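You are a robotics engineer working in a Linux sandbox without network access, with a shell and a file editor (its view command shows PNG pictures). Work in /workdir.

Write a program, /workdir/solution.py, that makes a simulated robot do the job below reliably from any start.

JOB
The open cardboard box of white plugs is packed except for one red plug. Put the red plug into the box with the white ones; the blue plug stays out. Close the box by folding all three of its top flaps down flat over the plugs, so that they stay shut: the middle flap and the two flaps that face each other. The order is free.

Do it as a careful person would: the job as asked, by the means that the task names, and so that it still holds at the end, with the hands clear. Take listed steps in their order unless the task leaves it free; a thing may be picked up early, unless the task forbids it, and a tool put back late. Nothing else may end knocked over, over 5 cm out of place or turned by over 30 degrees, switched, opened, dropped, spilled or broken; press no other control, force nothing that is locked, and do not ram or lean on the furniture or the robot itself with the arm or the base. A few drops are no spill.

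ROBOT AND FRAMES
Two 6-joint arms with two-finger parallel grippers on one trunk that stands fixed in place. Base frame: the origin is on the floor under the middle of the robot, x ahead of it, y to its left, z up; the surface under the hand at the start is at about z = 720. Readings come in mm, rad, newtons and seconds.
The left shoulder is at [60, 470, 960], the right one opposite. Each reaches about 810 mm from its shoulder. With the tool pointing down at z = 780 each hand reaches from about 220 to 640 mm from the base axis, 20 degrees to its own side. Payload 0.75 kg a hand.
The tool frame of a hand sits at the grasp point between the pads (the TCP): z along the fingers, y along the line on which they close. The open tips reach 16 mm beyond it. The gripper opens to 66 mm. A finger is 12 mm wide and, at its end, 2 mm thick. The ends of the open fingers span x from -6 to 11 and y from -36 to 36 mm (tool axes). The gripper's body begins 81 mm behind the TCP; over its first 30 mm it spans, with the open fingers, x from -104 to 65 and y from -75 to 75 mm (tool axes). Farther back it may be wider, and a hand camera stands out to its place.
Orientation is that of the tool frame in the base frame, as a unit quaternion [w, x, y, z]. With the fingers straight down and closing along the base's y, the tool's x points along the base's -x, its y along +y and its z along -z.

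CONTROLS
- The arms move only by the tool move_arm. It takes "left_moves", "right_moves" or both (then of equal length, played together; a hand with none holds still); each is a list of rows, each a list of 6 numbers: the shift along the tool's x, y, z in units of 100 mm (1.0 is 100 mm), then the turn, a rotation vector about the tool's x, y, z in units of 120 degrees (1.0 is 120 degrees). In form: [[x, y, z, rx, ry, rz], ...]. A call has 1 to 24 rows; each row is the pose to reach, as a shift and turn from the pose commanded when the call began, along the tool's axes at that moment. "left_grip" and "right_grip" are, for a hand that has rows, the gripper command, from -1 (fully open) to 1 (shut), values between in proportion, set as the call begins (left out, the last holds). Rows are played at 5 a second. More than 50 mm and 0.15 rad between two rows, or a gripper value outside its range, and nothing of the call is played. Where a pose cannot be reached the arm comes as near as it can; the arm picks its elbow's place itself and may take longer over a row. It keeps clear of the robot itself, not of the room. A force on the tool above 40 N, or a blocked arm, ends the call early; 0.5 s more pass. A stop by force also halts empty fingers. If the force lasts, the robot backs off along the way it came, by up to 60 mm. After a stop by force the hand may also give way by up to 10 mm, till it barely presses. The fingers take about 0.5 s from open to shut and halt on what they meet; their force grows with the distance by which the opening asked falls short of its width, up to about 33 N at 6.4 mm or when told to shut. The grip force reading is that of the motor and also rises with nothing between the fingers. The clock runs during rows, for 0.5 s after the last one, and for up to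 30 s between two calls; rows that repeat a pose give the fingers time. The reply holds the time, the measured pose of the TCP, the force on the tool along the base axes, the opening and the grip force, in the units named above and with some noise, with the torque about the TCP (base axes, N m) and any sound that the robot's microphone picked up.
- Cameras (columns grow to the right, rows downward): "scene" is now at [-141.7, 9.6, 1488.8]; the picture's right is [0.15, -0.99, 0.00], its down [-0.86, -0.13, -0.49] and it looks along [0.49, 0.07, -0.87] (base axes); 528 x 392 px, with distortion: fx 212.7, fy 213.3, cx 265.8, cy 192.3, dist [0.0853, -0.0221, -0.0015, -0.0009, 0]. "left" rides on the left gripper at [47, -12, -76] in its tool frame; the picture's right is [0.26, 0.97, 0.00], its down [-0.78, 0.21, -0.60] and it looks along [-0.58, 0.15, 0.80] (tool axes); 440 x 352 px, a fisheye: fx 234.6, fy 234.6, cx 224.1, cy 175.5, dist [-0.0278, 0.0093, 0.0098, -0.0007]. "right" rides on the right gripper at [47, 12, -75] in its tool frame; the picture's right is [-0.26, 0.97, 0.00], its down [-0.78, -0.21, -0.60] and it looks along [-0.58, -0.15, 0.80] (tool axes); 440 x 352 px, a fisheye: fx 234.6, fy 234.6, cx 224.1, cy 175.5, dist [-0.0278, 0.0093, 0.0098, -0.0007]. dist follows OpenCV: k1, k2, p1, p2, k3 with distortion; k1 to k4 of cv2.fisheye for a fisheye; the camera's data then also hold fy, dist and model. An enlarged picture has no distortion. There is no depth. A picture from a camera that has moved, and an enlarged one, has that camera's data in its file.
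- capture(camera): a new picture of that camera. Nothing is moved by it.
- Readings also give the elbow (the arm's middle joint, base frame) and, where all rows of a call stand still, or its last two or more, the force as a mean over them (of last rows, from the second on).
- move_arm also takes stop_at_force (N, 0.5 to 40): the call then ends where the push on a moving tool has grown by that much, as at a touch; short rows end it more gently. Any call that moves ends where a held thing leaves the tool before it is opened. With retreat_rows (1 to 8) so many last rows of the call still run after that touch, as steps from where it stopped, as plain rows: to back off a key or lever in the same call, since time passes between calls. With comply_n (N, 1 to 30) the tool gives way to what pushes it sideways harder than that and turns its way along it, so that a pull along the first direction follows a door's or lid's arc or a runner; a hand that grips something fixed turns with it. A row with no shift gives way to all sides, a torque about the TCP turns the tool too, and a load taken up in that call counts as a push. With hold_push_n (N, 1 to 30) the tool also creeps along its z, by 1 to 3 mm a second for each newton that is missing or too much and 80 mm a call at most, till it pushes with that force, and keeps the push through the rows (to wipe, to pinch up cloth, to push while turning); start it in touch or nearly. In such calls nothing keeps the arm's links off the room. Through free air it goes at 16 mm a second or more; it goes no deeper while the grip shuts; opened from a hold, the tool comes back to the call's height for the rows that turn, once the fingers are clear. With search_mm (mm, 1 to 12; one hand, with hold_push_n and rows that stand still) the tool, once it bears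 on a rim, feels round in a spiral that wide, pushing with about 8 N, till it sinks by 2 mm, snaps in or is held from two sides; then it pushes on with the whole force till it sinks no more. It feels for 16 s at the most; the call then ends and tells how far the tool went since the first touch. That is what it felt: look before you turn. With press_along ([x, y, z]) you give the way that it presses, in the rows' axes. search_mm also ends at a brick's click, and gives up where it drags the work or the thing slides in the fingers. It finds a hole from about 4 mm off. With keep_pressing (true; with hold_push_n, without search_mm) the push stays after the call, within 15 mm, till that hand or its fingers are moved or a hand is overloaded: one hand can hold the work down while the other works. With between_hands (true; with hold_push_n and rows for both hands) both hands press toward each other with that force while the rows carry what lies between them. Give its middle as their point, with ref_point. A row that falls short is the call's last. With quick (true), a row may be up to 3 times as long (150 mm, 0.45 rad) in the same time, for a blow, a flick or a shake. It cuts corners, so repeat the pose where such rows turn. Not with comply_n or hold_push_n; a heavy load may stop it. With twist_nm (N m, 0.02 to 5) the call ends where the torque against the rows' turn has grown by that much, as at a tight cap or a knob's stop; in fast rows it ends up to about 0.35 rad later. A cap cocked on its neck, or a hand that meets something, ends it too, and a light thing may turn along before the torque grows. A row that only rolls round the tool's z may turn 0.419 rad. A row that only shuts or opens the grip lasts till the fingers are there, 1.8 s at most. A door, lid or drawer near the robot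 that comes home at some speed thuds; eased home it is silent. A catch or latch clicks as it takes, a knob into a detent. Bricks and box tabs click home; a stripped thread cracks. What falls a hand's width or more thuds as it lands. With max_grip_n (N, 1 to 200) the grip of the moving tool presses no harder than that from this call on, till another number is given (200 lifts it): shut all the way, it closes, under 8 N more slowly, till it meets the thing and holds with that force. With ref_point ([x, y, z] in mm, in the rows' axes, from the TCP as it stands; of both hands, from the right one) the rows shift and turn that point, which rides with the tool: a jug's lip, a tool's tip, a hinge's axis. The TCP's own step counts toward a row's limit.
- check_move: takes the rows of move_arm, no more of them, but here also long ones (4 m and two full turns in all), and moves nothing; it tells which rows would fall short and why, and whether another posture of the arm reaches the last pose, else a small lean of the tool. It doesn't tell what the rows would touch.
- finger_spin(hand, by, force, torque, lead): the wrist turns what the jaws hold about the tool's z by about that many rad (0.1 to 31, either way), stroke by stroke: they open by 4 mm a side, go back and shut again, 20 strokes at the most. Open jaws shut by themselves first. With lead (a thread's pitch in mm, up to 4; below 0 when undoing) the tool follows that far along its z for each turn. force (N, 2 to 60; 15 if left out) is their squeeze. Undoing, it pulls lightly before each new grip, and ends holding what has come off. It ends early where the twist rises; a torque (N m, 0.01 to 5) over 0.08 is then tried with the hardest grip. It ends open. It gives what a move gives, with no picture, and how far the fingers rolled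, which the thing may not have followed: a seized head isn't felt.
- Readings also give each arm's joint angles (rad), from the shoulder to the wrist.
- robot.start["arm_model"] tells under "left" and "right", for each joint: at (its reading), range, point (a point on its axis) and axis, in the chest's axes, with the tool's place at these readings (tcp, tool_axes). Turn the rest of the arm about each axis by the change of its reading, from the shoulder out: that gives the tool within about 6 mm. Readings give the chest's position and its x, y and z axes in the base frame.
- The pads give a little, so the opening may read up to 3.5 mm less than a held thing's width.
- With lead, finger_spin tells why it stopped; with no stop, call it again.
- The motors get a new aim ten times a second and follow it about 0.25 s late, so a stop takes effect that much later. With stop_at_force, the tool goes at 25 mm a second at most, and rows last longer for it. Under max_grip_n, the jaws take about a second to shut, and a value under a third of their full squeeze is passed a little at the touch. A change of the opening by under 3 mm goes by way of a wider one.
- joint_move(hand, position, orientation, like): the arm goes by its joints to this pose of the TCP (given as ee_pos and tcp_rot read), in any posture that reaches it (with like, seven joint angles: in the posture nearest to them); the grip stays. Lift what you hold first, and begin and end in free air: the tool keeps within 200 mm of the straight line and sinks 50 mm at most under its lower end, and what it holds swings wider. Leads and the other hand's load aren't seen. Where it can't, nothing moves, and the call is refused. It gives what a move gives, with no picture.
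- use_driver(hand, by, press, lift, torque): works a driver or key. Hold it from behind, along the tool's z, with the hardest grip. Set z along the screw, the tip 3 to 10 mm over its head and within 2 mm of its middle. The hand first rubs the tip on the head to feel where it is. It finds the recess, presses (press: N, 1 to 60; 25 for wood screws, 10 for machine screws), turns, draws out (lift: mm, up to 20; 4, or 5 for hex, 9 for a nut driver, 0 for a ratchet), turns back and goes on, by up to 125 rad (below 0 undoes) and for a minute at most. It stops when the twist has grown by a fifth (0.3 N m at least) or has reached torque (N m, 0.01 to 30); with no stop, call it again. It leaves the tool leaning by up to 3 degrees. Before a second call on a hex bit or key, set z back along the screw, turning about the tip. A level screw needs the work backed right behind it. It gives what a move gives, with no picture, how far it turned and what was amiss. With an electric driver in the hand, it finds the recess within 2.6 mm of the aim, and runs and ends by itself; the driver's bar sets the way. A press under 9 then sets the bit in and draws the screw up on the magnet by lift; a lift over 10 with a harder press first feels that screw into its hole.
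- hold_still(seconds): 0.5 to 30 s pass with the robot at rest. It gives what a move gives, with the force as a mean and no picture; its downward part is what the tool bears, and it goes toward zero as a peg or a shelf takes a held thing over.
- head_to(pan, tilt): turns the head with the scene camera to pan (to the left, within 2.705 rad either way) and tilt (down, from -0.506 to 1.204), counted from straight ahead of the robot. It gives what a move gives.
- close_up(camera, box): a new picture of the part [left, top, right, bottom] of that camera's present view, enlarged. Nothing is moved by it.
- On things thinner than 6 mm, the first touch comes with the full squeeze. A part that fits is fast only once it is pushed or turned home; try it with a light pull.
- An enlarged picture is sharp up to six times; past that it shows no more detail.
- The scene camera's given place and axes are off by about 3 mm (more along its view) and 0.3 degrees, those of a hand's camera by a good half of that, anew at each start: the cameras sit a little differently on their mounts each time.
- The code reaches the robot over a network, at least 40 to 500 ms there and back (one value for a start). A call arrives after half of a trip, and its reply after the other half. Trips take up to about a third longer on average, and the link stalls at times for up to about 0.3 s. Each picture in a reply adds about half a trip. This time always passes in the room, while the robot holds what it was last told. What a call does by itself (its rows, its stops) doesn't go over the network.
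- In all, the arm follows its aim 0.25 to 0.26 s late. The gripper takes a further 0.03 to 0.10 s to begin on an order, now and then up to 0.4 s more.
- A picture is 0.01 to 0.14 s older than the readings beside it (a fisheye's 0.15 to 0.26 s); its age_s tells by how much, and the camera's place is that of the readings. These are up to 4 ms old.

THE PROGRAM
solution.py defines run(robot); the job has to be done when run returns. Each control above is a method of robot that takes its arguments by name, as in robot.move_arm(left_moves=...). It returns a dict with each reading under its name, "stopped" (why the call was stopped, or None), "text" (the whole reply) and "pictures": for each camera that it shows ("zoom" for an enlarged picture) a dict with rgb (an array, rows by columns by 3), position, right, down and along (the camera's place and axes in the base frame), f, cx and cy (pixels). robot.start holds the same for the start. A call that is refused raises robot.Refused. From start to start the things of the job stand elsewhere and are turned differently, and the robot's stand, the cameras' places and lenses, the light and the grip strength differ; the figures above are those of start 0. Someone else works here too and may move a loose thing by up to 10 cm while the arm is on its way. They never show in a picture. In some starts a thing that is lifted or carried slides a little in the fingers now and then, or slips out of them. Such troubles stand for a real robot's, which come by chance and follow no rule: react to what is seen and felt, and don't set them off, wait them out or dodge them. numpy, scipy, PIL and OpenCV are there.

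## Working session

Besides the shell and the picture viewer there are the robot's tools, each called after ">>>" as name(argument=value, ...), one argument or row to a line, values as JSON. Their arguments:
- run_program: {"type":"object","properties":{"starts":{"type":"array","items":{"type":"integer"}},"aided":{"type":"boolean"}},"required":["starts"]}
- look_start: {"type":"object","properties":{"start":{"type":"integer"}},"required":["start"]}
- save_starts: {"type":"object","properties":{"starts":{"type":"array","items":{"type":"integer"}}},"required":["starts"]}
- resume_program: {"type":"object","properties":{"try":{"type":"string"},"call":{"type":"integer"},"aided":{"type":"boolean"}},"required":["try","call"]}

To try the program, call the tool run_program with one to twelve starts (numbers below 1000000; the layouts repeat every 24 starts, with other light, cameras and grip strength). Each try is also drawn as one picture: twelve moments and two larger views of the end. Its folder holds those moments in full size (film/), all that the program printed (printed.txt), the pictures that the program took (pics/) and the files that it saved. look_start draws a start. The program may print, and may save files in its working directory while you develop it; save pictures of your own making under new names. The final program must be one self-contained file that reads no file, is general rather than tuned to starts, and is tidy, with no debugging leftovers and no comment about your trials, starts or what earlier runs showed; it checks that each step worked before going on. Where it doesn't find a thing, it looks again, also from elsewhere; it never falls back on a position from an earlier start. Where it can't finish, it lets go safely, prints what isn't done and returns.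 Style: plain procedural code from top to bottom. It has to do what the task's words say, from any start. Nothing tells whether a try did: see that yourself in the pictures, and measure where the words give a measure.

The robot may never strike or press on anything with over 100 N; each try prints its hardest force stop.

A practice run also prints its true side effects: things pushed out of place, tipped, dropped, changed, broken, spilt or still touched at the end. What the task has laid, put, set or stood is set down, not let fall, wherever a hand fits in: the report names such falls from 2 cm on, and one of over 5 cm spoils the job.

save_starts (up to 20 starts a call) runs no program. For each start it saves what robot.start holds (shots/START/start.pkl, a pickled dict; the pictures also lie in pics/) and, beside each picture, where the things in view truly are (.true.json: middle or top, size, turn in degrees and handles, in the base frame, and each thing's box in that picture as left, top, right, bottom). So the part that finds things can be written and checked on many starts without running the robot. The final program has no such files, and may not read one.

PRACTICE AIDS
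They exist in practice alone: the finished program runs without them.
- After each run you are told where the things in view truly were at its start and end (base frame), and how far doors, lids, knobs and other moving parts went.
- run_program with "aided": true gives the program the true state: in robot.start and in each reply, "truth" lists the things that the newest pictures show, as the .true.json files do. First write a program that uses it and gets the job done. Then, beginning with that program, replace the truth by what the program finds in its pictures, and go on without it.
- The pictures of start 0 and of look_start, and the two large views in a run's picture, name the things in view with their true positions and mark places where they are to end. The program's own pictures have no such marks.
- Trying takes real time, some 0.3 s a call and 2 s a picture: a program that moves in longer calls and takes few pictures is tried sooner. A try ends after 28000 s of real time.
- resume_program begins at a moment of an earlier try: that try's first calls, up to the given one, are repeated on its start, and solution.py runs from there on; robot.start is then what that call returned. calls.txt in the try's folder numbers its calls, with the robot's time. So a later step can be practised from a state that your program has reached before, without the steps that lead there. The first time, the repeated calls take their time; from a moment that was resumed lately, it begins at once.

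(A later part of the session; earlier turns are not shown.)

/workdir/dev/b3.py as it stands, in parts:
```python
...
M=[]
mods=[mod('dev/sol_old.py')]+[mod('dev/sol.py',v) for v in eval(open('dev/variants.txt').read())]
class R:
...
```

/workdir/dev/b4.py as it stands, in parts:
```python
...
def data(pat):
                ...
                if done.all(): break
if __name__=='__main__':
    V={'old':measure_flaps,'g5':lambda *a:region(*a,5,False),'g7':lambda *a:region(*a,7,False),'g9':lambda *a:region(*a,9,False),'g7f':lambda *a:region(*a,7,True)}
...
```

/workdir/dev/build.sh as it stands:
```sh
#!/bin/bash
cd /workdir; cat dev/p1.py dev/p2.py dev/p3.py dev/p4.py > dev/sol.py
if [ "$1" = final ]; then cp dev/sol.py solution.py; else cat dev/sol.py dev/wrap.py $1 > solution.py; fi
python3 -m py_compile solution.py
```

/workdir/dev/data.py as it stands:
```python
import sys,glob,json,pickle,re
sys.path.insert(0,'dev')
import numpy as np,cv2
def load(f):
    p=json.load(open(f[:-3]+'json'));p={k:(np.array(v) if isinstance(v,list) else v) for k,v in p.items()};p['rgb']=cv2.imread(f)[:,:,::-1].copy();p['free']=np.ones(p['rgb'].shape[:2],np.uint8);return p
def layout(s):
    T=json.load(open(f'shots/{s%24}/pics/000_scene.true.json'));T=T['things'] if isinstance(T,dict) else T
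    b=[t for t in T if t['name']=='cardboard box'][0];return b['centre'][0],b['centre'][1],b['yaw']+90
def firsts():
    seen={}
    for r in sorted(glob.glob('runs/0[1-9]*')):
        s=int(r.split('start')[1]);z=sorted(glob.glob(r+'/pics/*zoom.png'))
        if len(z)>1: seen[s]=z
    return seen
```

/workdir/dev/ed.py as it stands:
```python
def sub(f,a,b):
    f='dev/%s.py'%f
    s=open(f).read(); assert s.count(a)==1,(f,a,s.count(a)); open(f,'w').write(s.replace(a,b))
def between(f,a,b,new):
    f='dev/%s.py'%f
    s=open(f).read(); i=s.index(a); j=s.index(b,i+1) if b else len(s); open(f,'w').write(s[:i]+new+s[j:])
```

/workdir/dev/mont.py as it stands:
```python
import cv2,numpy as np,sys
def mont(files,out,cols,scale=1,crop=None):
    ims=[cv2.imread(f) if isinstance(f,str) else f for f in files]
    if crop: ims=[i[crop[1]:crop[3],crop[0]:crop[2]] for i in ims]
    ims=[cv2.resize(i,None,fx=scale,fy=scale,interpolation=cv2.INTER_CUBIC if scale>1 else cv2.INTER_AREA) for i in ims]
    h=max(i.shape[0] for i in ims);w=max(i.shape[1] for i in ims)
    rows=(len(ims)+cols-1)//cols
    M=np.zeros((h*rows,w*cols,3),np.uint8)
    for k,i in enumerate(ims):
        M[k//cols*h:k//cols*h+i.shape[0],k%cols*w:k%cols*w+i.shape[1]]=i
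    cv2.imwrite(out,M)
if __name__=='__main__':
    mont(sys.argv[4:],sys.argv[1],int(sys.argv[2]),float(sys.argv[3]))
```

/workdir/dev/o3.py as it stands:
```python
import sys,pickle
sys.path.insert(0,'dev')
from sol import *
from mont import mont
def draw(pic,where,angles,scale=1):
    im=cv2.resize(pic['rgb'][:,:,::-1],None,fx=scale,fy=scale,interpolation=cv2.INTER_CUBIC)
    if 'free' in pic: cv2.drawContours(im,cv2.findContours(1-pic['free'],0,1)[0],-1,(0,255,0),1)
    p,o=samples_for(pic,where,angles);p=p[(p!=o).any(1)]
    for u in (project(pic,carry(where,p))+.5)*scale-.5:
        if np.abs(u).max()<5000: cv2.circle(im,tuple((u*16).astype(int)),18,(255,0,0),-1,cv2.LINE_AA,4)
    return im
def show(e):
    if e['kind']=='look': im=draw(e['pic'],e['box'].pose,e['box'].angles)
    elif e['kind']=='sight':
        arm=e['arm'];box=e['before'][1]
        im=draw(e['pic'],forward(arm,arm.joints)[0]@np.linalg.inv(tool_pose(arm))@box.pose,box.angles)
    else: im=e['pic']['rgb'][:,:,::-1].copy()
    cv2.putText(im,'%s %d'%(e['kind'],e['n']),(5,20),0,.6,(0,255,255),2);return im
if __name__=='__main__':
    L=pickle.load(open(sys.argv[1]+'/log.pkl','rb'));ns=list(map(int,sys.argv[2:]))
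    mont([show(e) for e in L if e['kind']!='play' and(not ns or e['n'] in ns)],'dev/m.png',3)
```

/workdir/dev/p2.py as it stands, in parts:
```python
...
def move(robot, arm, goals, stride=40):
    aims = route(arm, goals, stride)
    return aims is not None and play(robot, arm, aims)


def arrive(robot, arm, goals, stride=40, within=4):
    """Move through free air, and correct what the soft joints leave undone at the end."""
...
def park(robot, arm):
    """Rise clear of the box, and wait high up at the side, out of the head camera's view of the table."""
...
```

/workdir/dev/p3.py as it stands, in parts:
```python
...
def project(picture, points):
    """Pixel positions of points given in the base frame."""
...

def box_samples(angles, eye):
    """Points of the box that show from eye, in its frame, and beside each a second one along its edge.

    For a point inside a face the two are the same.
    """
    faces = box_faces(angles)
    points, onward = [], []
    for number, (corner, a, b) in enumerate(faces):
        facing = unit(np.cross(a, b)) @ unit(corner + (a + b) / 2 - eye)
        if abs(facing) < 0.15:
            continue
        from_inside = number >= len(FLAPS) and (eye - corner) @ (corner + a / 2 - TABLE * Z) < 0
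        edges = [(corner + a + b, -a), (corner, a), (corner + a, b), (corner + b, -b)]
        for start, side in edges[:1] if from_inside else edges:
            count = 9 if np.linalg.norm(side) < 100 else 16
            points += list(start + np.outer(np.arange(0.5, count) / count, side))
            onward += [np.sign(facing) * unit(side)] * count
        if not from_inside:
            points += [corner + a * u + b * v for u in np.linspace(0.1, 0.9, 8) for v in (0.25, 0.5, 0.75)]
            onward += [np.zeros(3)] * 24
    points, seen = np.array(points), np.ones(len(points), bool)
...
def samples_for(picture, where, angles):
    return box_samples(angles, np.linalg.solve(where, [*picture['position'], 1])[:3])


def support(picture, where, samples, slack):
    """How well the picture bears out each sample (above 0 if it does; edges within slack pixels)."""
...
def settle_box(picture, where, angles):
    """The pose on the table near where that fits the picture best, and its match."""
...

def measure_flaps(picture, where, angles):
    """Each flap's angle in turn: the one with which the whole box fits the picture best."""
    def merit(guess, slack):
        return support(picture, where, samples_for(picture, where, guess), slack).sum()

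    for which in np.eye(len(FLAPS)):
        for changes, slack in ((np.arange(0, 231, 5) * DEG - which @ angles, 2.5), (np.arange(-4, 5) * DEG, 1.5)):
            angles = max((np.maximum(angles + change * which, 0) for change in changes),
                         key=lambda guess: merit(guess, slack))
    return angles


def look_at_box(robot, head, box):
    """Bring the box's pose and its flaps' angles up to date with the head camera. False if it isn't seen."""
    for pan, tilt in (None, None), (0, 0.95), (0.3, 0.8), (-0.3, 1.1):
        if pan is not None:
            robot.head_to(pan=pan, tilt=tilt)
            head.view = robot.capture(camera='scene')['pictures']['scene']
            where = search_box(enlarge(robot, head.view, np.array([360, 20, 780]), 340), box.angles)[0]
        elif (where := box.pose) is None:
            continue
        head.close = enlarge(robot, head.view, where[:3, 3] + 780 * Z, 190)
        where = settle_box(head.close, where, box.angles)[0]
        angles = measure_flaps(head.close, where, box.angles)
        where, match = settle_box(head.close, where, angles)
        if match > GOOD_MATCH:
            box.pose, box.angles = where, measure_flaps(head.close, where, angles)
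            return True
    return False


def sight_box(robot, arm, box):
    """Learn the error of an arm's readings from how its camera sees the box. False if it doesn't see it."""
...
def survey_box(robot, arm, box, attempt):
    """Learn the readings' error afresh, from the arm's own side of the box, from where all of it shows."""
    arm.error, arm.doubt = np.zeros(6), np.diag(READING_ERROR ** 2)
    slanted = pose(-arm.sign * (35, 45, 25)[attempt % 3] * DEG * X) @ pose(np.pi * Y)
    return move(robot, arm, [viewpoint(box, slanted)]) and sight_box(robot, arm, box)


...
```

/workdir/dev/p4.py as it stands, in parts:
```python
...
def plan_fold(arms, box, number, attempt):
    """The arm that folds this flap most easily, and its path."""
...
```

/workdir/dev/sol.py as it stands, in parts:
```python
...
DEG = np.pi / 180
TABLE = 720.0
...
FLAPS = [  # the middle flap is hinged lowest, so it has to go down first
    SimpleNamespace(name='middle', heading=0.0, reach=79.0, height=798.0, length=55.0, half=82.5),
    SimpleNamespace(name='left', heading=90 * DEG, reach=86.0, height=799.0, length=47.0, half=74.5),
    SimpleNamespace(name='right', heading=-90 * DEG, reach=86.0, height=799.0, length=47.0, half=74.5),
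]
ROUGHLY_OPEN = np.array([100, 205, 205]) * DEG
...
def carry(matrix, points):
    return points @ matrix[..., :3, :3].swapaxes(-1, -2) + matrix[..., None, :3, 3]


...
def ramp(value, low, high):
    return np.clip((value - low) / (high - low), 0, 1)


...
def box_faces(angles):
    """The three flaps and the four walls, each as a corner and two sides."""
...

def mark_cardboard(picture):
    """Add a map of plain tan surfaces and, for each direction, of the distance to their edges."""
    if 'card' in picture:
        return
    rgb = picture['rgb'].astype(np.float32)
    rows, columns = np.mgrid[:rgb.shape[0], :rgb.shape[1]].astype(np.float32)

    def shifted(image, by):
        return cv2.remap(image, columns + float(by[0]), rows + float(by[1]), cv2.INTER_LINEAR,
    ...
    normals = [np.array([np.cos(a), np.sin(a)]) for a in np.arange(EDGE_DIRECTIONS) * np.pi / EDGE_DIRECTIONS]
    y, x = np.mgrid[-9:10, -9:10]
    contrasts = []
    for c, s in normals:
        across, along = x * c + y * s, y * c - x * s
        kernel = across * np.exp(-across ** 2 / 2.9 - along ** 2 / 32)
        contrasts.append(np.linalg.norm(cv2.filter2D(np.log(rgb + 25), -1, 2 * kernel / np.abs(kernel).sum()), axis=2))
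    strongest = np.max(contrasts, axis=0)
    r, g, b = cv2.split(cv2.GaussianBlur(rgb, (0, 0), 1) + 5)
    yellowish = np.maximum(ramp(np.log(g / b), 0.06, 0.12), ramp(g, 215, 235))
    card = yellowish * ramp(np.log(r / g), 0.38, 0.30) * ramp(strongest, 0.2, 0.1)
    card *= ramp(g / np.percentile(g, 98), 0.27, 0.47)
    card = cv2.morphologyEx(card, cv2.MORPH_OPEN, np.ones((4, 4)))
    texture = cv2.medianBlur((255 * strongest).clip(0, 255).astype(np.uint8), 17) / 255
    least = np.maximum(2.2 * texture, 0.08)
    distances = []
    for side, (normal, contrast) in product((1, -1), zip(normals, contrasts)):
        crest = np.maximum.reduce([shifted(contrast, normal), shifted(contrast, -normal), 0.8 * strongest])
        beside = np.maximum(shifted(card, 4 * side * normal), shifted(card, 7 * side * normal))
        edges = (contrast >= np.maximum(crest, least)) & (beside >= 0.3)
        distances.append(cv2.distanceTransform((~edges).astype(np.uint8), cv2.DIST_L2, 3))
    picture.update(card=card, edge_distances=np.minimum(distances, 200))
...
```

```bash
cd /workdir && cp dev/sol.py dev/sol_014.py && cp dev/sol.py dev/sol_old.py && python3 - <<'E'
import sys; sys.path.insert(0,'dev')
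from ed import *
sub('p3',"""    r, g, b = cv2.split(cv2.GaussianBlur(rgb, (0, 0), 1) + 5)
    yellowish = np.maximum(ramp(np.log(g / b), 0.06, 0.12), ramp(g, 215, 235))
    card = yellowish * ramp(np.log(r / g), 0.38, 0.30) * ramp(strongest, 0.2, 0.1)
    card *= ramp(g / np.percentile(g, 98), 0.27, 0.47)
    card = cv2.morphologyEx(card, cv2.MORPH_OPEN, np.ones((4, 4)))
""","""    card = cv2.morphologyEx(tan_map(rgb) * ramp(strongest, 0.2, 0.1), cv2.MORPH_OPEN, np.ones((4, 4)))
""")
sub('p3','''def mark_cardboard(picture):''','''def tan_map(rgb):
    """How much each pixel has the colour of cardboard (0 to 1), judged against the whitest things in view."""
    r, g, b = cv2.split(cv2.GaussianBlur(rgb, (0, 0), 1) + 5)
    red, yellow, light = np.log(r / g), np.log(g / b), g / np.percentile(g, 98)
    cast = np.percentile(yellow[light > 0.6], 5).clip(-0.03, 0.09)
    tint = ramp(yellow - cast - 0.3 * np.maximum(red, 0.1), -0.01, 0.025)
    return np.maximum(tint, ramp(g, 225, 245)) * ramp(red, 0.38, 0.30) * ramp(light, 0.27, 0.47)


def mark_cardboard(picture):''')
E
dev/build.sh; cat > dev/o11.py <<'E'
import sys,pickle
sys.path.insert(0,'dev')
from o3 import *
import sol_old
ims=[]
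for a in sys.argv[1:]:
    r,n=a.split(':')
    L=[e for e in pickle.load(open('runs/%s/log.pkl'%r,'rb')) if e['kind'] in('look','sight')]
    e=L[int(n)]
    ims.append(e['pic']['rgb'][:,:,::-1].copy())
    for f in sol_old.mark_cardboard,mark_cardboard:
        pic=dict(e['pic']); f(pic)
        ed=(pic['edge_distances'].min(0)<0.5); im=np.dstack([pic['card']*160]*3).astype(np.uint8); im[ed]=(0,0,255); ims.append(im)
mont(ims,'dev/m.png',6,.6)
E
python3 dev/o11.py 013_start2026:0 014_start11235:0 014_start20002:0 013_start8123:0 012_start66:0 013_start9034:0 013_start2026:1 014_start20002:2 014_start20002:4 014_start20005:4 013_start4441:1 014_start20001:2
```

```text
(no output)
```

View /workdir/dev/m.png

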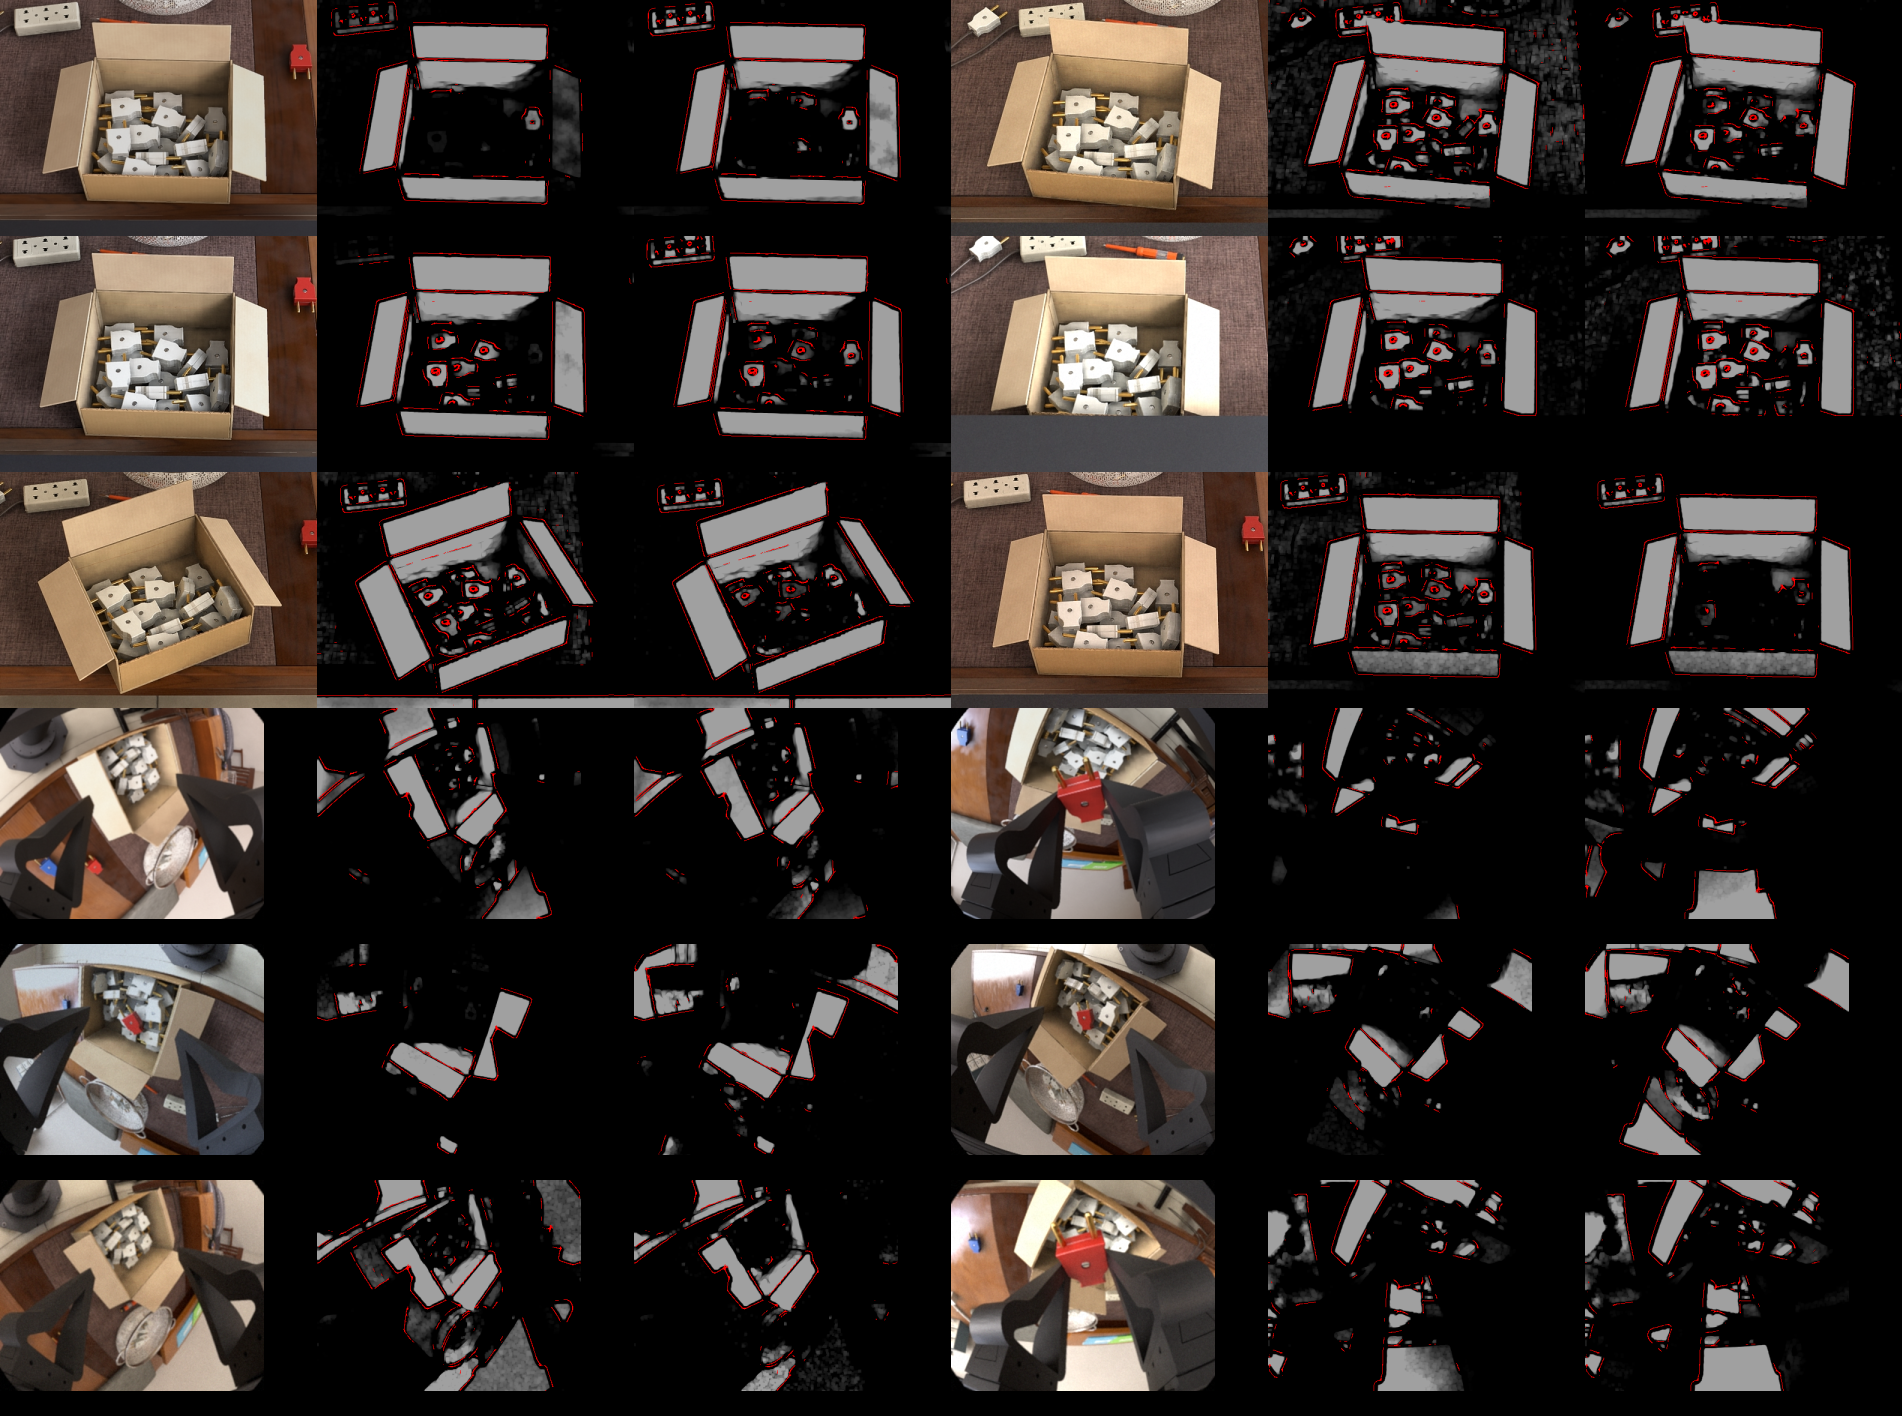

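```bash
cd /workdir && python3 - <<'E'
import sys; sys.path.insert(0,'dev')
from ed import *
sub('p3',"ramp(red, 0.38, 0.30) * ramp(light, 0.27, 0.47)","ramp(red - cast / 2, 0.38, 0.30) * ramp(light, 0.27, 0.47)")
open('dev/variants.txt','w').write(repr([[],[("ramp(light, 0.27, 0.47)","ramp(light, 0.2, 0.4)")],[("ramp(light, 0.27, 0.47)","ramp(light, 0.15, 0.3)")]]))
E
dev/build.sh; export OMP_NUM_THREADS=1; time python3 dev/b3.py "014" 8
```

```text
0 match [0.06 0.21 0.4  0.48 0.54] unstable 5 of 96
1 match [0.05 0.21 0.42 0.49 0.55] unstable 6 of 96
2 match [0.05 0.25 0.42 0.49 0.55] unstable 7 of 96
3 match [0.17 0.28 0.42 0.5  0.55] unstable 9 of 96
start11235 64 5 0.66 0.41 [13  6 -1] | 0.66 0.41 [13  6 -1] | 0.64 0.41 [12  5 -5] | 0.63 0.42 [12  5 -5]
start20000 9 0 0.49 0.49 [ 5 -1 12] | 0.55 0.48 [ 3  1 10] | 0.55 0.47 [ 3  1 10] | 0.55 0.48 [ 3  1 10]
start20000 44 3 0.50 0.50 [-2 -5 -4] | 0.56 0.56 [-2 -3 -3] | 0.56 0.56 [-2 -3 -3] | 0.56 0.56 [-2 -3 -3]
start20000 46 4 0.40 0.40 [-3 -1 -2] | 0.45 0.45 [-2  0 -2] | 0.46 0.46 [-2 -1 -2] | 0.47 0.47 [-2  0 -2]
start20002 44 3 0.42 0.42 [-3 -5 -5] | 0.44 0.43 [-3 -5 -5] | 0.44 0.43 [-3 -6 -5] | 0.45 0.45 [-4 -8 -1]
start20002 46 4 0.33 0.33 [0 0 0] | 0.36 0.36 [-2 -3 -2] | 0.39 0.39 [-2 -2 -2] | 0.41 0.41 [-2 -2 -3]
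start20002 63 5 0.40 0.40 [-1 -5 -8] | 0.58 0.56 [ 1 -4 -6] | 0.58 0.58 [ 1 -4 -6] | 0.59 0.53 [ 1 -4 -6]
start20002 65 6 0.44 0.44 [-2  2 -4] | 0.56 0.56 [-1  2 -4] | 0.56 0.56 [-1  2 -4] | 0.56 0.56 [-1  2 -4]
start20002 69 7 0.53 0.53 [ 1 -1 -1] | 0.59 0.59 [ 0 -1 -1] | 0.59 0.59 [ 0 -1 -1] | 0.60 0.59 [ 0 -1 -1]
start20004 55 4 0.13 0.05 [0 0 0] | 0.16 0.05 [0 0 0] | 0.25 0.25 [0 0 0] | 0.29 0.29 [0 0 0]
start20005 55 4 0.06 0.05 [0 0 0] | 0.05 0.05 [0 0 0] | 0.05 0.05 [0 0 0] | 0.23 0.23 [0 0 0]
start20007 26 1 0.45 0.44 [ 5 -5  0] | 0.45 0.45 [ 5 -5  0] | 0.62 0.45 [ 6 -4  0] | 0.62 0.45 [ 6 -4  0]
start20007 52 4 0.16 0.15 [0 0 0] | 0.10 0.05 [0 0 0] | 0.17 0.03 [0 0 0] | 0.25 0.25 [0 0 0]
start20010 49 4 0.18 0.15 [0 0 0] | 0.18 0.15 [0 0 0] | 0.24 0.24 [0 0 0] | 0.27 0.27 [0 0 0]
real	5m58.921s
user	10m57.368s
sys	0m5.154s
```

```bash
cd /workdir && export OMP_NUM_THREADS=1; time python3 dev/b1.py "(0,1,2)"
```

```text
0 gap pct [0.087 0.161 0.211 0.267] match [0.339 0.403 0.537] worst [(8123, 2, 0.09), (2, 1, 0.15), (11235, 2, 0.15), (11235, 1, 0.15), (2, 0, 0.16)]
1 gap pct [0.087 0.159 0.211 0.268] match [0.346 0.409 0.544] worst [(8123, 2, 0.09), (11235, 2, 0.13), (11235, 0, 0.14), (11235, 1, 0.14), (2, 1, 0.16)]
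2 gap pct [0.087 0.158 0.209 0.265] match [0.35  0.409 0.544] worst [(8123, 2, 0.09), (11235, 2, 0.12), (11235, 0, 0.13), (69, 1, 0.13), (11235, 1, 0.14)]
real	4m41.022s
user	8m19.795s
sys	0m5.676s
```

```bash
cd /workdir && grep -n "ramp(light" dev/p3.py && python3 - <<'E'
import sys; sys.path.insert(0,'dev')
from ed import *
sub('p3',"ramp(light, 0.27, 0.47)","ramp(light, 0.17, 0.34)")
sub('p3',"""        from_inside = number >= len(FLAPS) and (eye - corner) @ (corner + a / 2 - TABLE * Z) < 0
""","""        from_inside = inner_wall(faces, number, eye)
""")
sub('p3','''def box_samples(angles, eye):''','''def inner_wall(faces, number, eye):
    """Whether this face is a wall that shows its inside, which the plugs partly hide."""
    corner, foot, _ = faces[number]
    return number >= len(FLAPS) and (eye - corner) @ (corner + foot / 2 - TABLE * Z) < 0


def box_samples(angles, eye):''')
between('p3','def measure_flaps','def look_at_box','''def measure_flaps(picture, where, expected):
    """Each flap's angle: roughly the one with which the box covers most cardboard, then finely by its edges."""
    eye = np.linalg.solve(where, [*picture['position'], 1])[:3]
    card = cv2.erode(cv2.dilate(picture['card'], np.ones((13, 13))), np.ones((7, 7)))

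    def cover(guess):
        drawn, faces = np.zeros(card.shape, np.uint8), box_faces(guess)
        for number, (corner, a, b) in enumerate(faces):
            if not inner_wall(faces, number, eye):
                outline = project(picture, carry(where, corner + np.array([0 * a, a, a + b, b])))
                cv2.fillConvexPoly(drawn, np.rint(16 * outline).astype(np.int32), 1, shift=4)
        return (card[drawn > 0] - 0.5).sum() - 200 * np.abs(guess - expected).sum()

    def fit(guess):
        return support(picture, where, samples_for(picture, where, guess), 1.5).sum()

    angles = expected
    for which in np.eye(len(FLAPS)):
        angles = max((angles + (angle - which @ angles) * which for angle in np.arange(0, 231, 2) * DEG), key=cover)
        angles = max((np.maximum(angles + change * which, 0) for change in np.arange(-4, 5) * DEG), key=fit)
    return angles


''')
E
dev/build.sh; cat > dev/b5.py <<'E'
import sys,pickle,glob,types
sys.path.insert(0,'dev')
from b4 import data
from sol import *
from multiprocessing import Pool
np.set_printoptions(precision=0,suppress=True,linewidth=250)
src=open('dev/sol.py').read();mods=[]
for v in eval(sys.argv[2]):
    s=src
    for a,b in v:
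        assert a in s,a
        s=s.replace(a,b)
    m=types.ModuleType('m');exec(s,m.__dict__);mods.append(m)
def one(job):
    r,e,true=job
    pic=dict(e['pic']);mark_cardboard(pic)
    a0=np.where(true==0,0,ROUGHLY_OPEN)
    where=settle_box(pic,e['box'].pose,a0)[0]
    wrong=np.where(true==0,ROUGHLY_OPEN,0)
    return [m.measure_flaps(pic,where,a)/DEG-true for m in mods for a in (a0,wrong)]
if __name__=='__main__':
    J=list(data(sys.argv[1]));TT=np.array([j[2] for j in J]);N=[r[5:]+':%d'%e['n'] for r,e,_ in J]
    with Pool(2) as P: E=np.array(P.map(one,J))
    for k in range(E.shape[1]):
        e=E[:,k];print('variant',k//2,'wrong prior' if k%2 else 'right prior',len(e))
        for j in range(3):
            for m,name in((TT[:,j]<1,'shut'),(TT[:,j]>1,'open')):
                bad=np.nonzero(m&(np.abs(e[:,j])>10))[0]
                print('  ',j,name,np.percentile(e[m,j],[0,5,50,95,100]),len(bad),[N[i] for i in bad][:3])
E
export OMP_NUM_THREADS=1; time python3 dev/b5.py "01[234]" '[[],[("- 200 *","- 0 *")]]'
```

```text
81:    return np.maximum(tint, ramp(g, 225, 245)) * ramp(red - cast / 2, 0.38, 0.30) * ramp(light, 0.27, 0.47)
variant 0 right prior 173
   0 shut [0. 0. 0. 0. 2.] 0 []
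   0 open [1. 1. 3. 7. 8.] 0 []
   1 shut [0. 0. 0. 1. 2.] 0 []
   1 open [-3. -2. -1.  2.  4.] 0 []
   2 shut [0. 0. 0. 1. 2.] 0 []
   2 open [-7. -7. -1.  1.  2.] 0 []
variant 0 wrong prior 173
   0 shut [0. 0. 1. 2. 4.] 0 []
   0 open [1. 1. 3. 7. 8.] 0 []
   1 shut [0. 0. 0. 1. 8.] 0 []
   1 open [-3. -2. -1.  2.  4.] 0 []
   2 shut [ 0.  0.  0. 15. 22.] 2 ['013_start6007:101', '014_start20002:100']
   2 open [-7. -7. -1.  1.  2.] 0 []
variant 1 right prior 173
   0 shut [0. 0. 0. 0. 2.] 0 []
   0 open [1. 1. 3. 7. 8.] 0 []
   1 shut [0. 0. 0. 1. 2.] 0 []
   1 open [-3. -2. -1.  2.  4.] 0 []
   2 shut [ 0.  0.  0.  5. 20.] 1 ['014_start20002:100']
   2 open [-7. -7. -1.  1.  2.] 0 []
variant 1 wrong prior 173
   0 shut [0. 0. 1. 2. 4.] 0 []
   0 open [1. 1. 3. 7. 8.] 0 []
   1 shut [0. 0. 0. 1. 2.] 0 []
   1 open [-3. -2. -1.  2.  4.] 0 []
   2 shut [ 0.  0.  0.  5. 20.] 1 ['014_start20002:100']
   2 open [-7. -7. -1.  1.  2.] 0 []
real	2m7.966s
user	4m2.248s
sys	0m3.363s
```

```bash
cd /workdir && cat > dev/inj1.py <<'E'

# practice test: the first fold of each flap stops early but is taken as done
_fold = fold_flap
def fold_flap(robot, arms, box, number, attempt):
    if attempt: return _fold(robot, arms, box, number, attempt)
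    rng = np.random.default_rng(int(abs(robot.start['left_ee_pos'][0]) * 10) + number)
    arm, (view, high, ready, entry, *arc) = plan_fold(arms, box, number, attempt)
    if survey_box(robot, arm, box, attempt) and move(robot, arm, [view]) and sight_box(robot, arm, box) and arrive(robot, arm, [high, ready], 20):
        sight_box(robot, arm, box)
        arrive(robot, arm, [entry], 12)
        move(robot, arm, arc[:len(arc) - rng.choice([0, 1, 1, 2, 2, 3, 5, 7])], 9)
        box.angles[number] = 0
    park(robot, arm)
E
dev/build.sh dev/inj1.py
```

```text
(no output)
```

>>> run_program(
  starts=[20002,6007,2026,20007,20001],
  aided=true,
)

```text
start 20002: the program ran to its end; ended at 277 s after 137 calls; force stops 0; side effects: none; picture: runs/015_start20002/film.png
truly, at the start (base frame, mm): red plug middle [460.0, -130.0, 727.0], turned -90.0 degrees; cardboard box middle [334.0, 54.0, 759.0], turned -91.0 degrees; back box flap middle [418.0, 52.0, 824.0], turned to 100.0 degrees (shut 0.0, open 100.0); left box flap middle [334.0, 162.0, 790.0], turned to 204.3 degrees (shut 0.0, open 204.0); right box flap middle [329.0, -52.0, 787.0], turned to 212.3 degrees (shut 0.0, open 212.0); white plug middle [296.0, -16.0, 766.0], turned 107.0 degrees; white plug middle [309.0, 9.0, 756.0], turned 21.0 degrees; white plug middle [275.0, 12.0, 756.0], turned -162.0 degrees; white plug middle [333.0, 19.0, 748.0], turned 102.0 degrees; white plug middle [353.0, -13.0, 731.0], turned -91.0 degrees; white plug middle [306.0, 2.0, 731.0], turned 3.0 degrees; white plug middle [357.0, 52.0, 746.0], turned 161.0 degrees; white plug middle [272.0, 4.0, 731.0], turned -179.0 degrees; white plug middle [298.0, 55.0, 750.0], turned -7.0 degrees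; white plug middle [273.0, 41.0, 746.0], turned 0.0 degrees; blue plug middle [380.0, -200.0, 727.0], turned -90.0 degrees
truly, at the end (base frame, mm): red plug middle [344.0, 62.0, 762.0], turned -49.0 degrees; cardboard box middle [335.0, 50.0, 759.0], turned -92.0 degrees; back box flap middle [386.0, 48.0, 797.0], turned to -0.0 degrees (shut 0.0, open 100.0); left box flap middle [335.0, 112.0, 799.0], turned to -0.0 degrees (shut 0.0, open 204.0); right box flap middle [329.0, -56.0, 787.0], turned to 212.7 degrees (shut 0.0, open 212.0); steel pliers middle [452.0, 482.0, 809.0], turned -90.0 degrees; pliers handle middle [447.0, 494.0, 810.0], turned to 0.0 degrees (shut 0.0, open 36.0); blue plug middle [380.0, -200.0, 727.0], turned -90.0 degrees; white plug middle [322.0, 101.0, 760.0], turned 101.0 degrees; insulating tape roll middle [514.0, 521.0, 814.0], turned -70.0 degrees; glass cup middle [566.0, 489.0, 839.0], turned -90.0 degrees; white plug middle [297.0, 108.0, 746.0], turned 133.0 degrees; white plug middle [373.0, 103.0, 746.0], turned -172.0 degrees; white plug middle [323.0, 104.0, 731.0], turned -3.0 degrees; plug cover middle [533.0, 320.0, 731.0], turned 48.0 degrees; extension cord middle [332.0, 382.0, 673.0]
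truly, parts that move: back box flap turns from 0 (shut) to 100 (open) degrees: 100 at the start, -0 to 100 on the way, -0 at the end; left box flap turns from 0 (shut) to 204 (open) degrees: 204.3 at the start, -0 to 204.6 on the way, -0 at the end; right box flap turns from 0 (shut) to 212 (open) degrees: 212.3 at the start, 212.3 to 212.7 on the way, 212.7 at the end; pliers handle turns from 0 (shut) to 36 (open) degrees: 0 at the start, 0 to 0 on the way, 0 at the end
Not done: these flaps are not flat: left, right

start 6007: the program ran to its end; ended at 215 s after 118 calls; force stops 0; side effects: none; picture: runs/015_start6007/film.png
truly, at the start (base frame, mm): red plug middle [410.0, -130.0, 727.0], turned -90.0 degrees; cardboard box middle [283.0, 87.0, 759.0], turned -91.0 degrees; back box flap middle [367.0, 86.0, 824.0], turned to 100.0 degrees (shut 0.0, open 100.0); left box flap middle [282.0, 195.0, 790.0], turned to 204.3 degrees (shut 0.0, open 204.0); right box flap middle [279.0, -19.0, 787.0], turned to 212.3 degrees (shut 0.0, open 212.0); white plug middle [246.0, 16.0, 766.0], turned 108.0 degrees; white plug middle [259.0, 42.0, 756.0], turned 22.0 degrees; white plug middle [283.0, 52.0, 748.0], turned 103.0 degrees; white plug middle [303.0, 20.0, 731.0], turned -91.0 degrees; white plug middle [306.0, 86.0, 746.0], turned 162.0 degrees; white plug middle [224.0, 44.0, 756.0], turned -161.0 degrees; white plug middle [268.0, 137.0, 760.0], turned 99.0 degrees; white plug middle [318.0, 141.0, 746.0], turned -171.0 degrees; white plug middle [339.0, 90.0, 731.0], turned -177.0 degrees; white plug middle [256.0, 34.0, 731.0], turned 4.0 degrees; white plug middle [305.0, 75.0, 731.0], turned -3.0 degrees
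truly, at the end (base frame, mm): red plug middle [299.0, 88.0, 762.0], turned -50.0 degrees; cardboard box middle [283.0, 88.0, 759.0], turned -91.0 degrees; back box flap middle [334.0, 88.0, 797.0], turned to -0.0 degrees (shut 0.0, open 100.0); left box flap middle [281.0, 151.0, 799.0], turned to -0.0 degrees (shut 0.0, open 204.0); right box flap middle [280.0, 25.0, 799.0], turned to -0.0 degrees (shut 0.0, open 212.0); steel pliers middle [402.0, 482.0, 809.0], turned -90.0 degrees; pliers handle middle [397.0, 494.0, 810.0], turned to 0.0 degrees (shut 0.0, open 36.0); glass cup middle [516.0, 489.0, 839.0], turned -90.0 degrees; blue plug middle [330.0, -200.0, 727.0], turned -90.0 degrees; white plug middle [268.0, 138.0, 760.0], turned 100.0 degrees; insulating tape roll middle [464.0, 521.0, 814.0], turned -70.0 degrees; white plug middle [319.0, 143.0, 746.0], turned -171.0 degrees; stripped cord end middle [470.0, 333.0, 727.0], turned 48.0 degrees; plug cover middle [483.0, 320.0, 731.0], turned 48.0 degrees; cover screw middle [487.0, 317.0, 727.0], turned 48.0 degrees; white plug middle [243.0, 145.0, 746.0], turned 135.0 degrees
truly, parts that move: back box flap turns from 0 (shut) to 100 (open) degrees: 100 at the start, -0 to 100 on the way, -0 at the end; left box flap turns from 0 (shut) to 204 (open) degrees: 204.3 at the start, -0 to 204.6 on the way, -0 at the end; right box flap turns from 0 (shut) to 212 (open) degrees: 212.3 at the start, -0 to 212.5 on the way, -0 at the end; pliers handle turns from 0 (shut) to 36 (open) degrees: 0 at the start, 0 to 0 on the way, 0 at the end
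Done: the red plug is in the box and all three flaps lie flat.

start 2026: the program ran to its end; ended at 361 s after 189 calls; force stops 1, the hardest at 40 N; side effects: none; picture: runs/015_start2026/film.png
truly, at the start (base frame, mm): red plug middle [460.0, -130.0, 727.0], turned -90.0 degrees; cardboard box middle [334.0, 54.0, 759.0], turned -92.0 degrees; back box flap middle [418.0, 52.0, 824.0], turned to 100.0 degrees (shut 0.0, open 100.0); left box flap middle [334.0, 162.0, 790.0], turned to 204.3 degrees (shut 0.0, open 204.0); right box flap middle [329.0, -52.0, 787.0], turned to 212.3 degrees (shut 0.0, open 212.0); white plug middle [296.0, -16.0, 766.0], turned 107.0 degrees; white plug middle [275.0, 12.0, 756.0], turned -162.0 degrees; white plug middle [309.0, 9.0, 756.0], turned 21.0 degrees; white plug middle [333.0, 19.0, 748.0], turned 102.0 degrees; white plug middle [273.0, 85.0, 761.0], turned 170.0 degrees; white plug middle [273.0, 41.0, 746.0], turned 0.0 degrees; white plug middle [298.0, 55.0, 750.0], turned -7.0 degrees; white plug middle [272.0, 4.0, 731.0], turned -180.0 degrees; white plug middle [319.0, 104.0, 760.0], turned 99.0 degrees; white plug middle [306.0, 2.0, 731.0], turned 3.0 degrees; white plug middle [357.0, 52.0, 746.0], turned 161.0 degrees
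truly, at the end (base frame, mm): red plug middle [347.0, 14.0, 762.0], turned -65.0 degrees; cardboard box middle [336.0, 4.0, 759.0], turned -95.0 degrees; back box flap middle [387.0, -1.0, 797.0], turned to -0.0 degrees (shut 0.0, open 100.0); left box flap middle [339.0, 66.0, 799.0], turned to -0.0 degrees (shut 0.0, open 204.0); right box flap middle [329.0, -59.0, 799.0], turned to -0.0 degrees (shut 0.0, open 212.0); steel pliers middle [452.0, 482.0, 809.0], turned -90.0 degrees; pliers handle middle [447.0, 494.0, 810.0], turned to 0.0 degrees (shut 0.0, open 36.0); blue plug middle [380.0, -200.0, 727.0], turned -90.0 degrees; insulating tape roll middle [514.0, 521.0, 814.0], turned -70.0 degrees; glass cup middle [566.0, 489.0, 839.0], turned -90.0 degrees; extension cord middle [332.0, 382.0, 673.0]; white plug middle [295.0, -64.0, 764.0], turned 100.0 degrees; plug cover middle [533.0, 320.0, 731.0], turned 48.0 degrees; black screwdriver middle [466.0, 570.0, 814.0], turned 95.0 degrees; lead plug middle [533.0, 320.0, 724.0], turned 48.0 degrees; white plug middle [326.0, 52.0, 760.0], turned 100.0 degrees
truly, parts that move: back box flap turns from 0 (shut) to 100 (open) degrees: 100 at the start, -0 to 100 on the way, -0 at the end; left box flap turns from 0 (shut) to 204 (open) degrees: 204.3 at the start, -0 to 204.4 on the way, -0 at the end; right box flap turns from 0 (shut) to 212 (open) degrees: 212.3 at the start, -0 to 212.8 on the way, -0 at the end; pliers handle turns from 0 (shut) to 36 (open) degrees: 0 at the start, 0 to 0 on the way, 0 at the end
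   !! 24 move_arm stopped in row 1 (right hand): the force on the tool passed its limit at 40 N (the readings are from after the stop); the commanded pose is now the measured one []
Done: the red plug is in the box and all three flaps lie flat.

start 20007: the program ran to its end; ended at 253 s after 135 calls; force stops 0; side effects: none; picture: runs/015_start20007/film.png
truly, at the start (base frame, mm): red plug middle [460.0, -230.0, 727.0], turned -90.0 degrees; cardboard box middle [330.0, -13.0, 759.0], turned -70.0 degrees; back box flap middle [409.0, 16.0, 824.0], turned to 100.0 degrees (shut 0.0, open 100.0); left box flap middle [291.0, 87.0, 790.0], turned to 204.3 degrees (shut 0.0, open 204.0); right box flap middle [364.0, -113.0, 787.0], turned to 212.3 degrees (shut 0.0, open 212.0); white plug middle [298.0, 28.0, 760.0], turned 120.0 degrees; white plug middle [344.0, 50.0, 746.0], turned -150.0 degrees; white plug middle [317.0, 13.0, 744.0], turned -160.0 degrees; white plug middle [366.0, 54.0, 731.0], turned 22.0 degrees; white plug middle [262.0, -7.0, 761.0], turned -168.0 degrees; white plug middle [333.0, 45.0, 731.0], turned -165.0 degrees; white plug middle [273.0, 26.0, 746.0], turned 156.0 degrees; white plug middle [352.0, -6.0, 746.0], turned -177.0 degrees; white plug middle [300.0, 29.0, 731.0], turned 14.0 degrees; white plug middle [296.0, -25.0, 750.0], turned 15.0 degrees; white plug middle [381.0, 10.0, 731.0], turned -156.0 degrees
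truly, at the end (base frame, mm): red plug middle [339.0, -6.0, 762.0], turned -78.0 degrees; cardboard box middle [332.0, -16.0, 759.0], turned -70.0 degrees; back box flap middle [380.0, 1.0, 797.0], turned to -0.0 degrees (shut 0.0, open 100.0); left box flap middle [309.0, 42.0, 799.0], turned to -0.0 degrees (shut 0.0, open 204.0); right box flap middle [351.0, -76.0, 799.0], turned to -0.0 degrees (shut 0.0, open 212.0); pliers handle middle [447.0, 394.0, 810.0], turned to 0.0 degrees (shut 0.0, open 36.0); steel pliers middle [452.0, 382.0, 809.0], turned -90.0 degrees; insulating tape roll middle [514.0, 421.0, 814.0], turned -70.0 degrees; blue plug middle [380.0, -300.0, 727.0], turned -90.0 degrees; black screwdriver middle [466.0, 470.0, 814.0], turned 95.0 degrees; glass cup middle [566.0, 389.0, 839.0], turned -90.0 degrees; white plug middle [323.0, -95.0, 765.0], turned 126.0 degrees; extension cord middle [332.0, 282.0, 673.0]; white plug middle [292.0, -76.0, 756.0], turned -141.0 degrees; white plug middle [325.0, -67.0, 755.0], turned 38.0 degrees; white plug middle [293.0, -85.0, 731.0], turned -158.0 degrees
truly, parts that move: back box flap turns from 0 (shut) to 100 (open) degrees: 100 at the start, -0 to 100 on the way, -0 at the end; left box flap turns from 0 (shut) to 204 (open) degrees: 204.3 at the start, -0 to 204.6 on the way, -0 at the end; right box flap turns from 0 (shut) to 212 (open) degrees: 212.3 at the start, -0 to 212.6 on the way, -0 at the end; pliers handle turns from 0 (shut) to 36 (open) degrees: 0 at the start, 0 to 0 on the way, 0 at the end
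Done: the red plug is in the box and all three flaps lie flat.

start 20001: the program ran to its end; ended at 287 s after 131 calls; force stops 0; side effects: none; picture: runs/015_start20001/film.png
truly, at the start (base frame, mm): red plug middle [460.0, -130.0, 727.0], turned -90.0 degrees; cardboard box middle [326.0, 63.0, 759.0], turned -107.0 degrees; back box flap middle [406.0, 39.0, 824.0], turned to 100.0 degrees (shut 0.0, open 100.0); left box flap middle [354.0, 167.0, 790.0], turned to 204.3 degrees (shut 0.0, open 204.0); right box flap middle [293.0, -38.0, 787.0], turned to 212.3 degrees (shut 0.0, open 212.0); white plug middle [325.0, 115.0, 760.0], turned 84.0 degrees; white plug middle [275.0, 109.0, 761.0], turned 155.0 degrees; white plug middle [304.0, 129.0, 746.0], turned 119.0 degrees; white plug middle [291.0, 73.0, 750.0], turned -22.0 degrees; white plug middle [331.0, 92.0, 744.0], turned 164.0 degrees; white plug middle [375.0, 106.0, 746.0], turned 173.0 degrees; white plug middle [291.0, 26.0, 756.0], turned 6.0 degrees; white plug middle [264.0, 66.0, 746.0], turned -15.0 degrees; white plug middle [327.0, 115.0, 731.0], turned -23.0 degrees; white plug middle [347.0, 56.0, 746.0], turned 146.0 degrees; white plug middle [292.0, 128.0, 731.0], turned 169.0 degrees
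truly, at the end (base frame, mm): red plug middle [335.0, 67.0, 763.0], turned -61.0 degrees; cardboard box middle [327.0, 65.0, 759.0], turned -106.0 degrees; back box flap middle [376.0, 50.0, 797.0], turned to -0.0 degrees (shut 0.0, open 100.0); left box flap middle [342.0, 125.0, 799.0], turned to -0.0 degrees (shut 0.0, open 204.0); right box flap middle [308.0, 5.0, 799.0], turned to -0.0 degrees (shut 0.0, open 212.0); steel pliers middle [452.0, 482.0, 809.0], turned -90.0 degrees; pliers handle middle [447.0, 494.0, 810.0], turned to 0.0 degrees (shut 0.0, open 36.0); blue plug middle [380.0, -200.0, 727.0], turned -90.0 degrees; white plug middle [326.0, 117.0, 760.0], turned 86.0 degrees; white plug middle [304.0, 130.0, 746.0], turned 120.0 degrees; white plug middle [276.0, 110.0, 761.0], turned 155.0 degrees; insulating tape roll middle [514.0, 521.0, 814.0], turned -70.0 degrees; glass cup middle [566.0, 489.0, 839.0], turned -90.0 degrees; white plug middle [328.0, 117.0, 731.0], turned -21.0 degrees; white plug middle [292.0, 130.0, 731.0], turned 170.0 degrees; white plug middle [376.0, 108.0, 746.0], turned 173.0 degrees
truly, parts that move: back box flap turns from 0 (shut) to 100 (open) degrees: 100 at the start, -0 to 100 on the way, -0 at the end; left box flap turns from 0 (shut) to 204 (open) degrees: 204.3 at the start, -0 to 204.6 on the way, -0 at the end; right box flap turns from 0 (shut) to 212 (open) degrees: 212.3 at the start, -0 to 212.6 on the way, -0 at the end; pliers handle turns from 0 (shut) to 36 (open) degrees: 0 at the start, 0 to 0 on the way, 0 at the end
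Done: the red plug is in the box and all three flaps lie flat.
```

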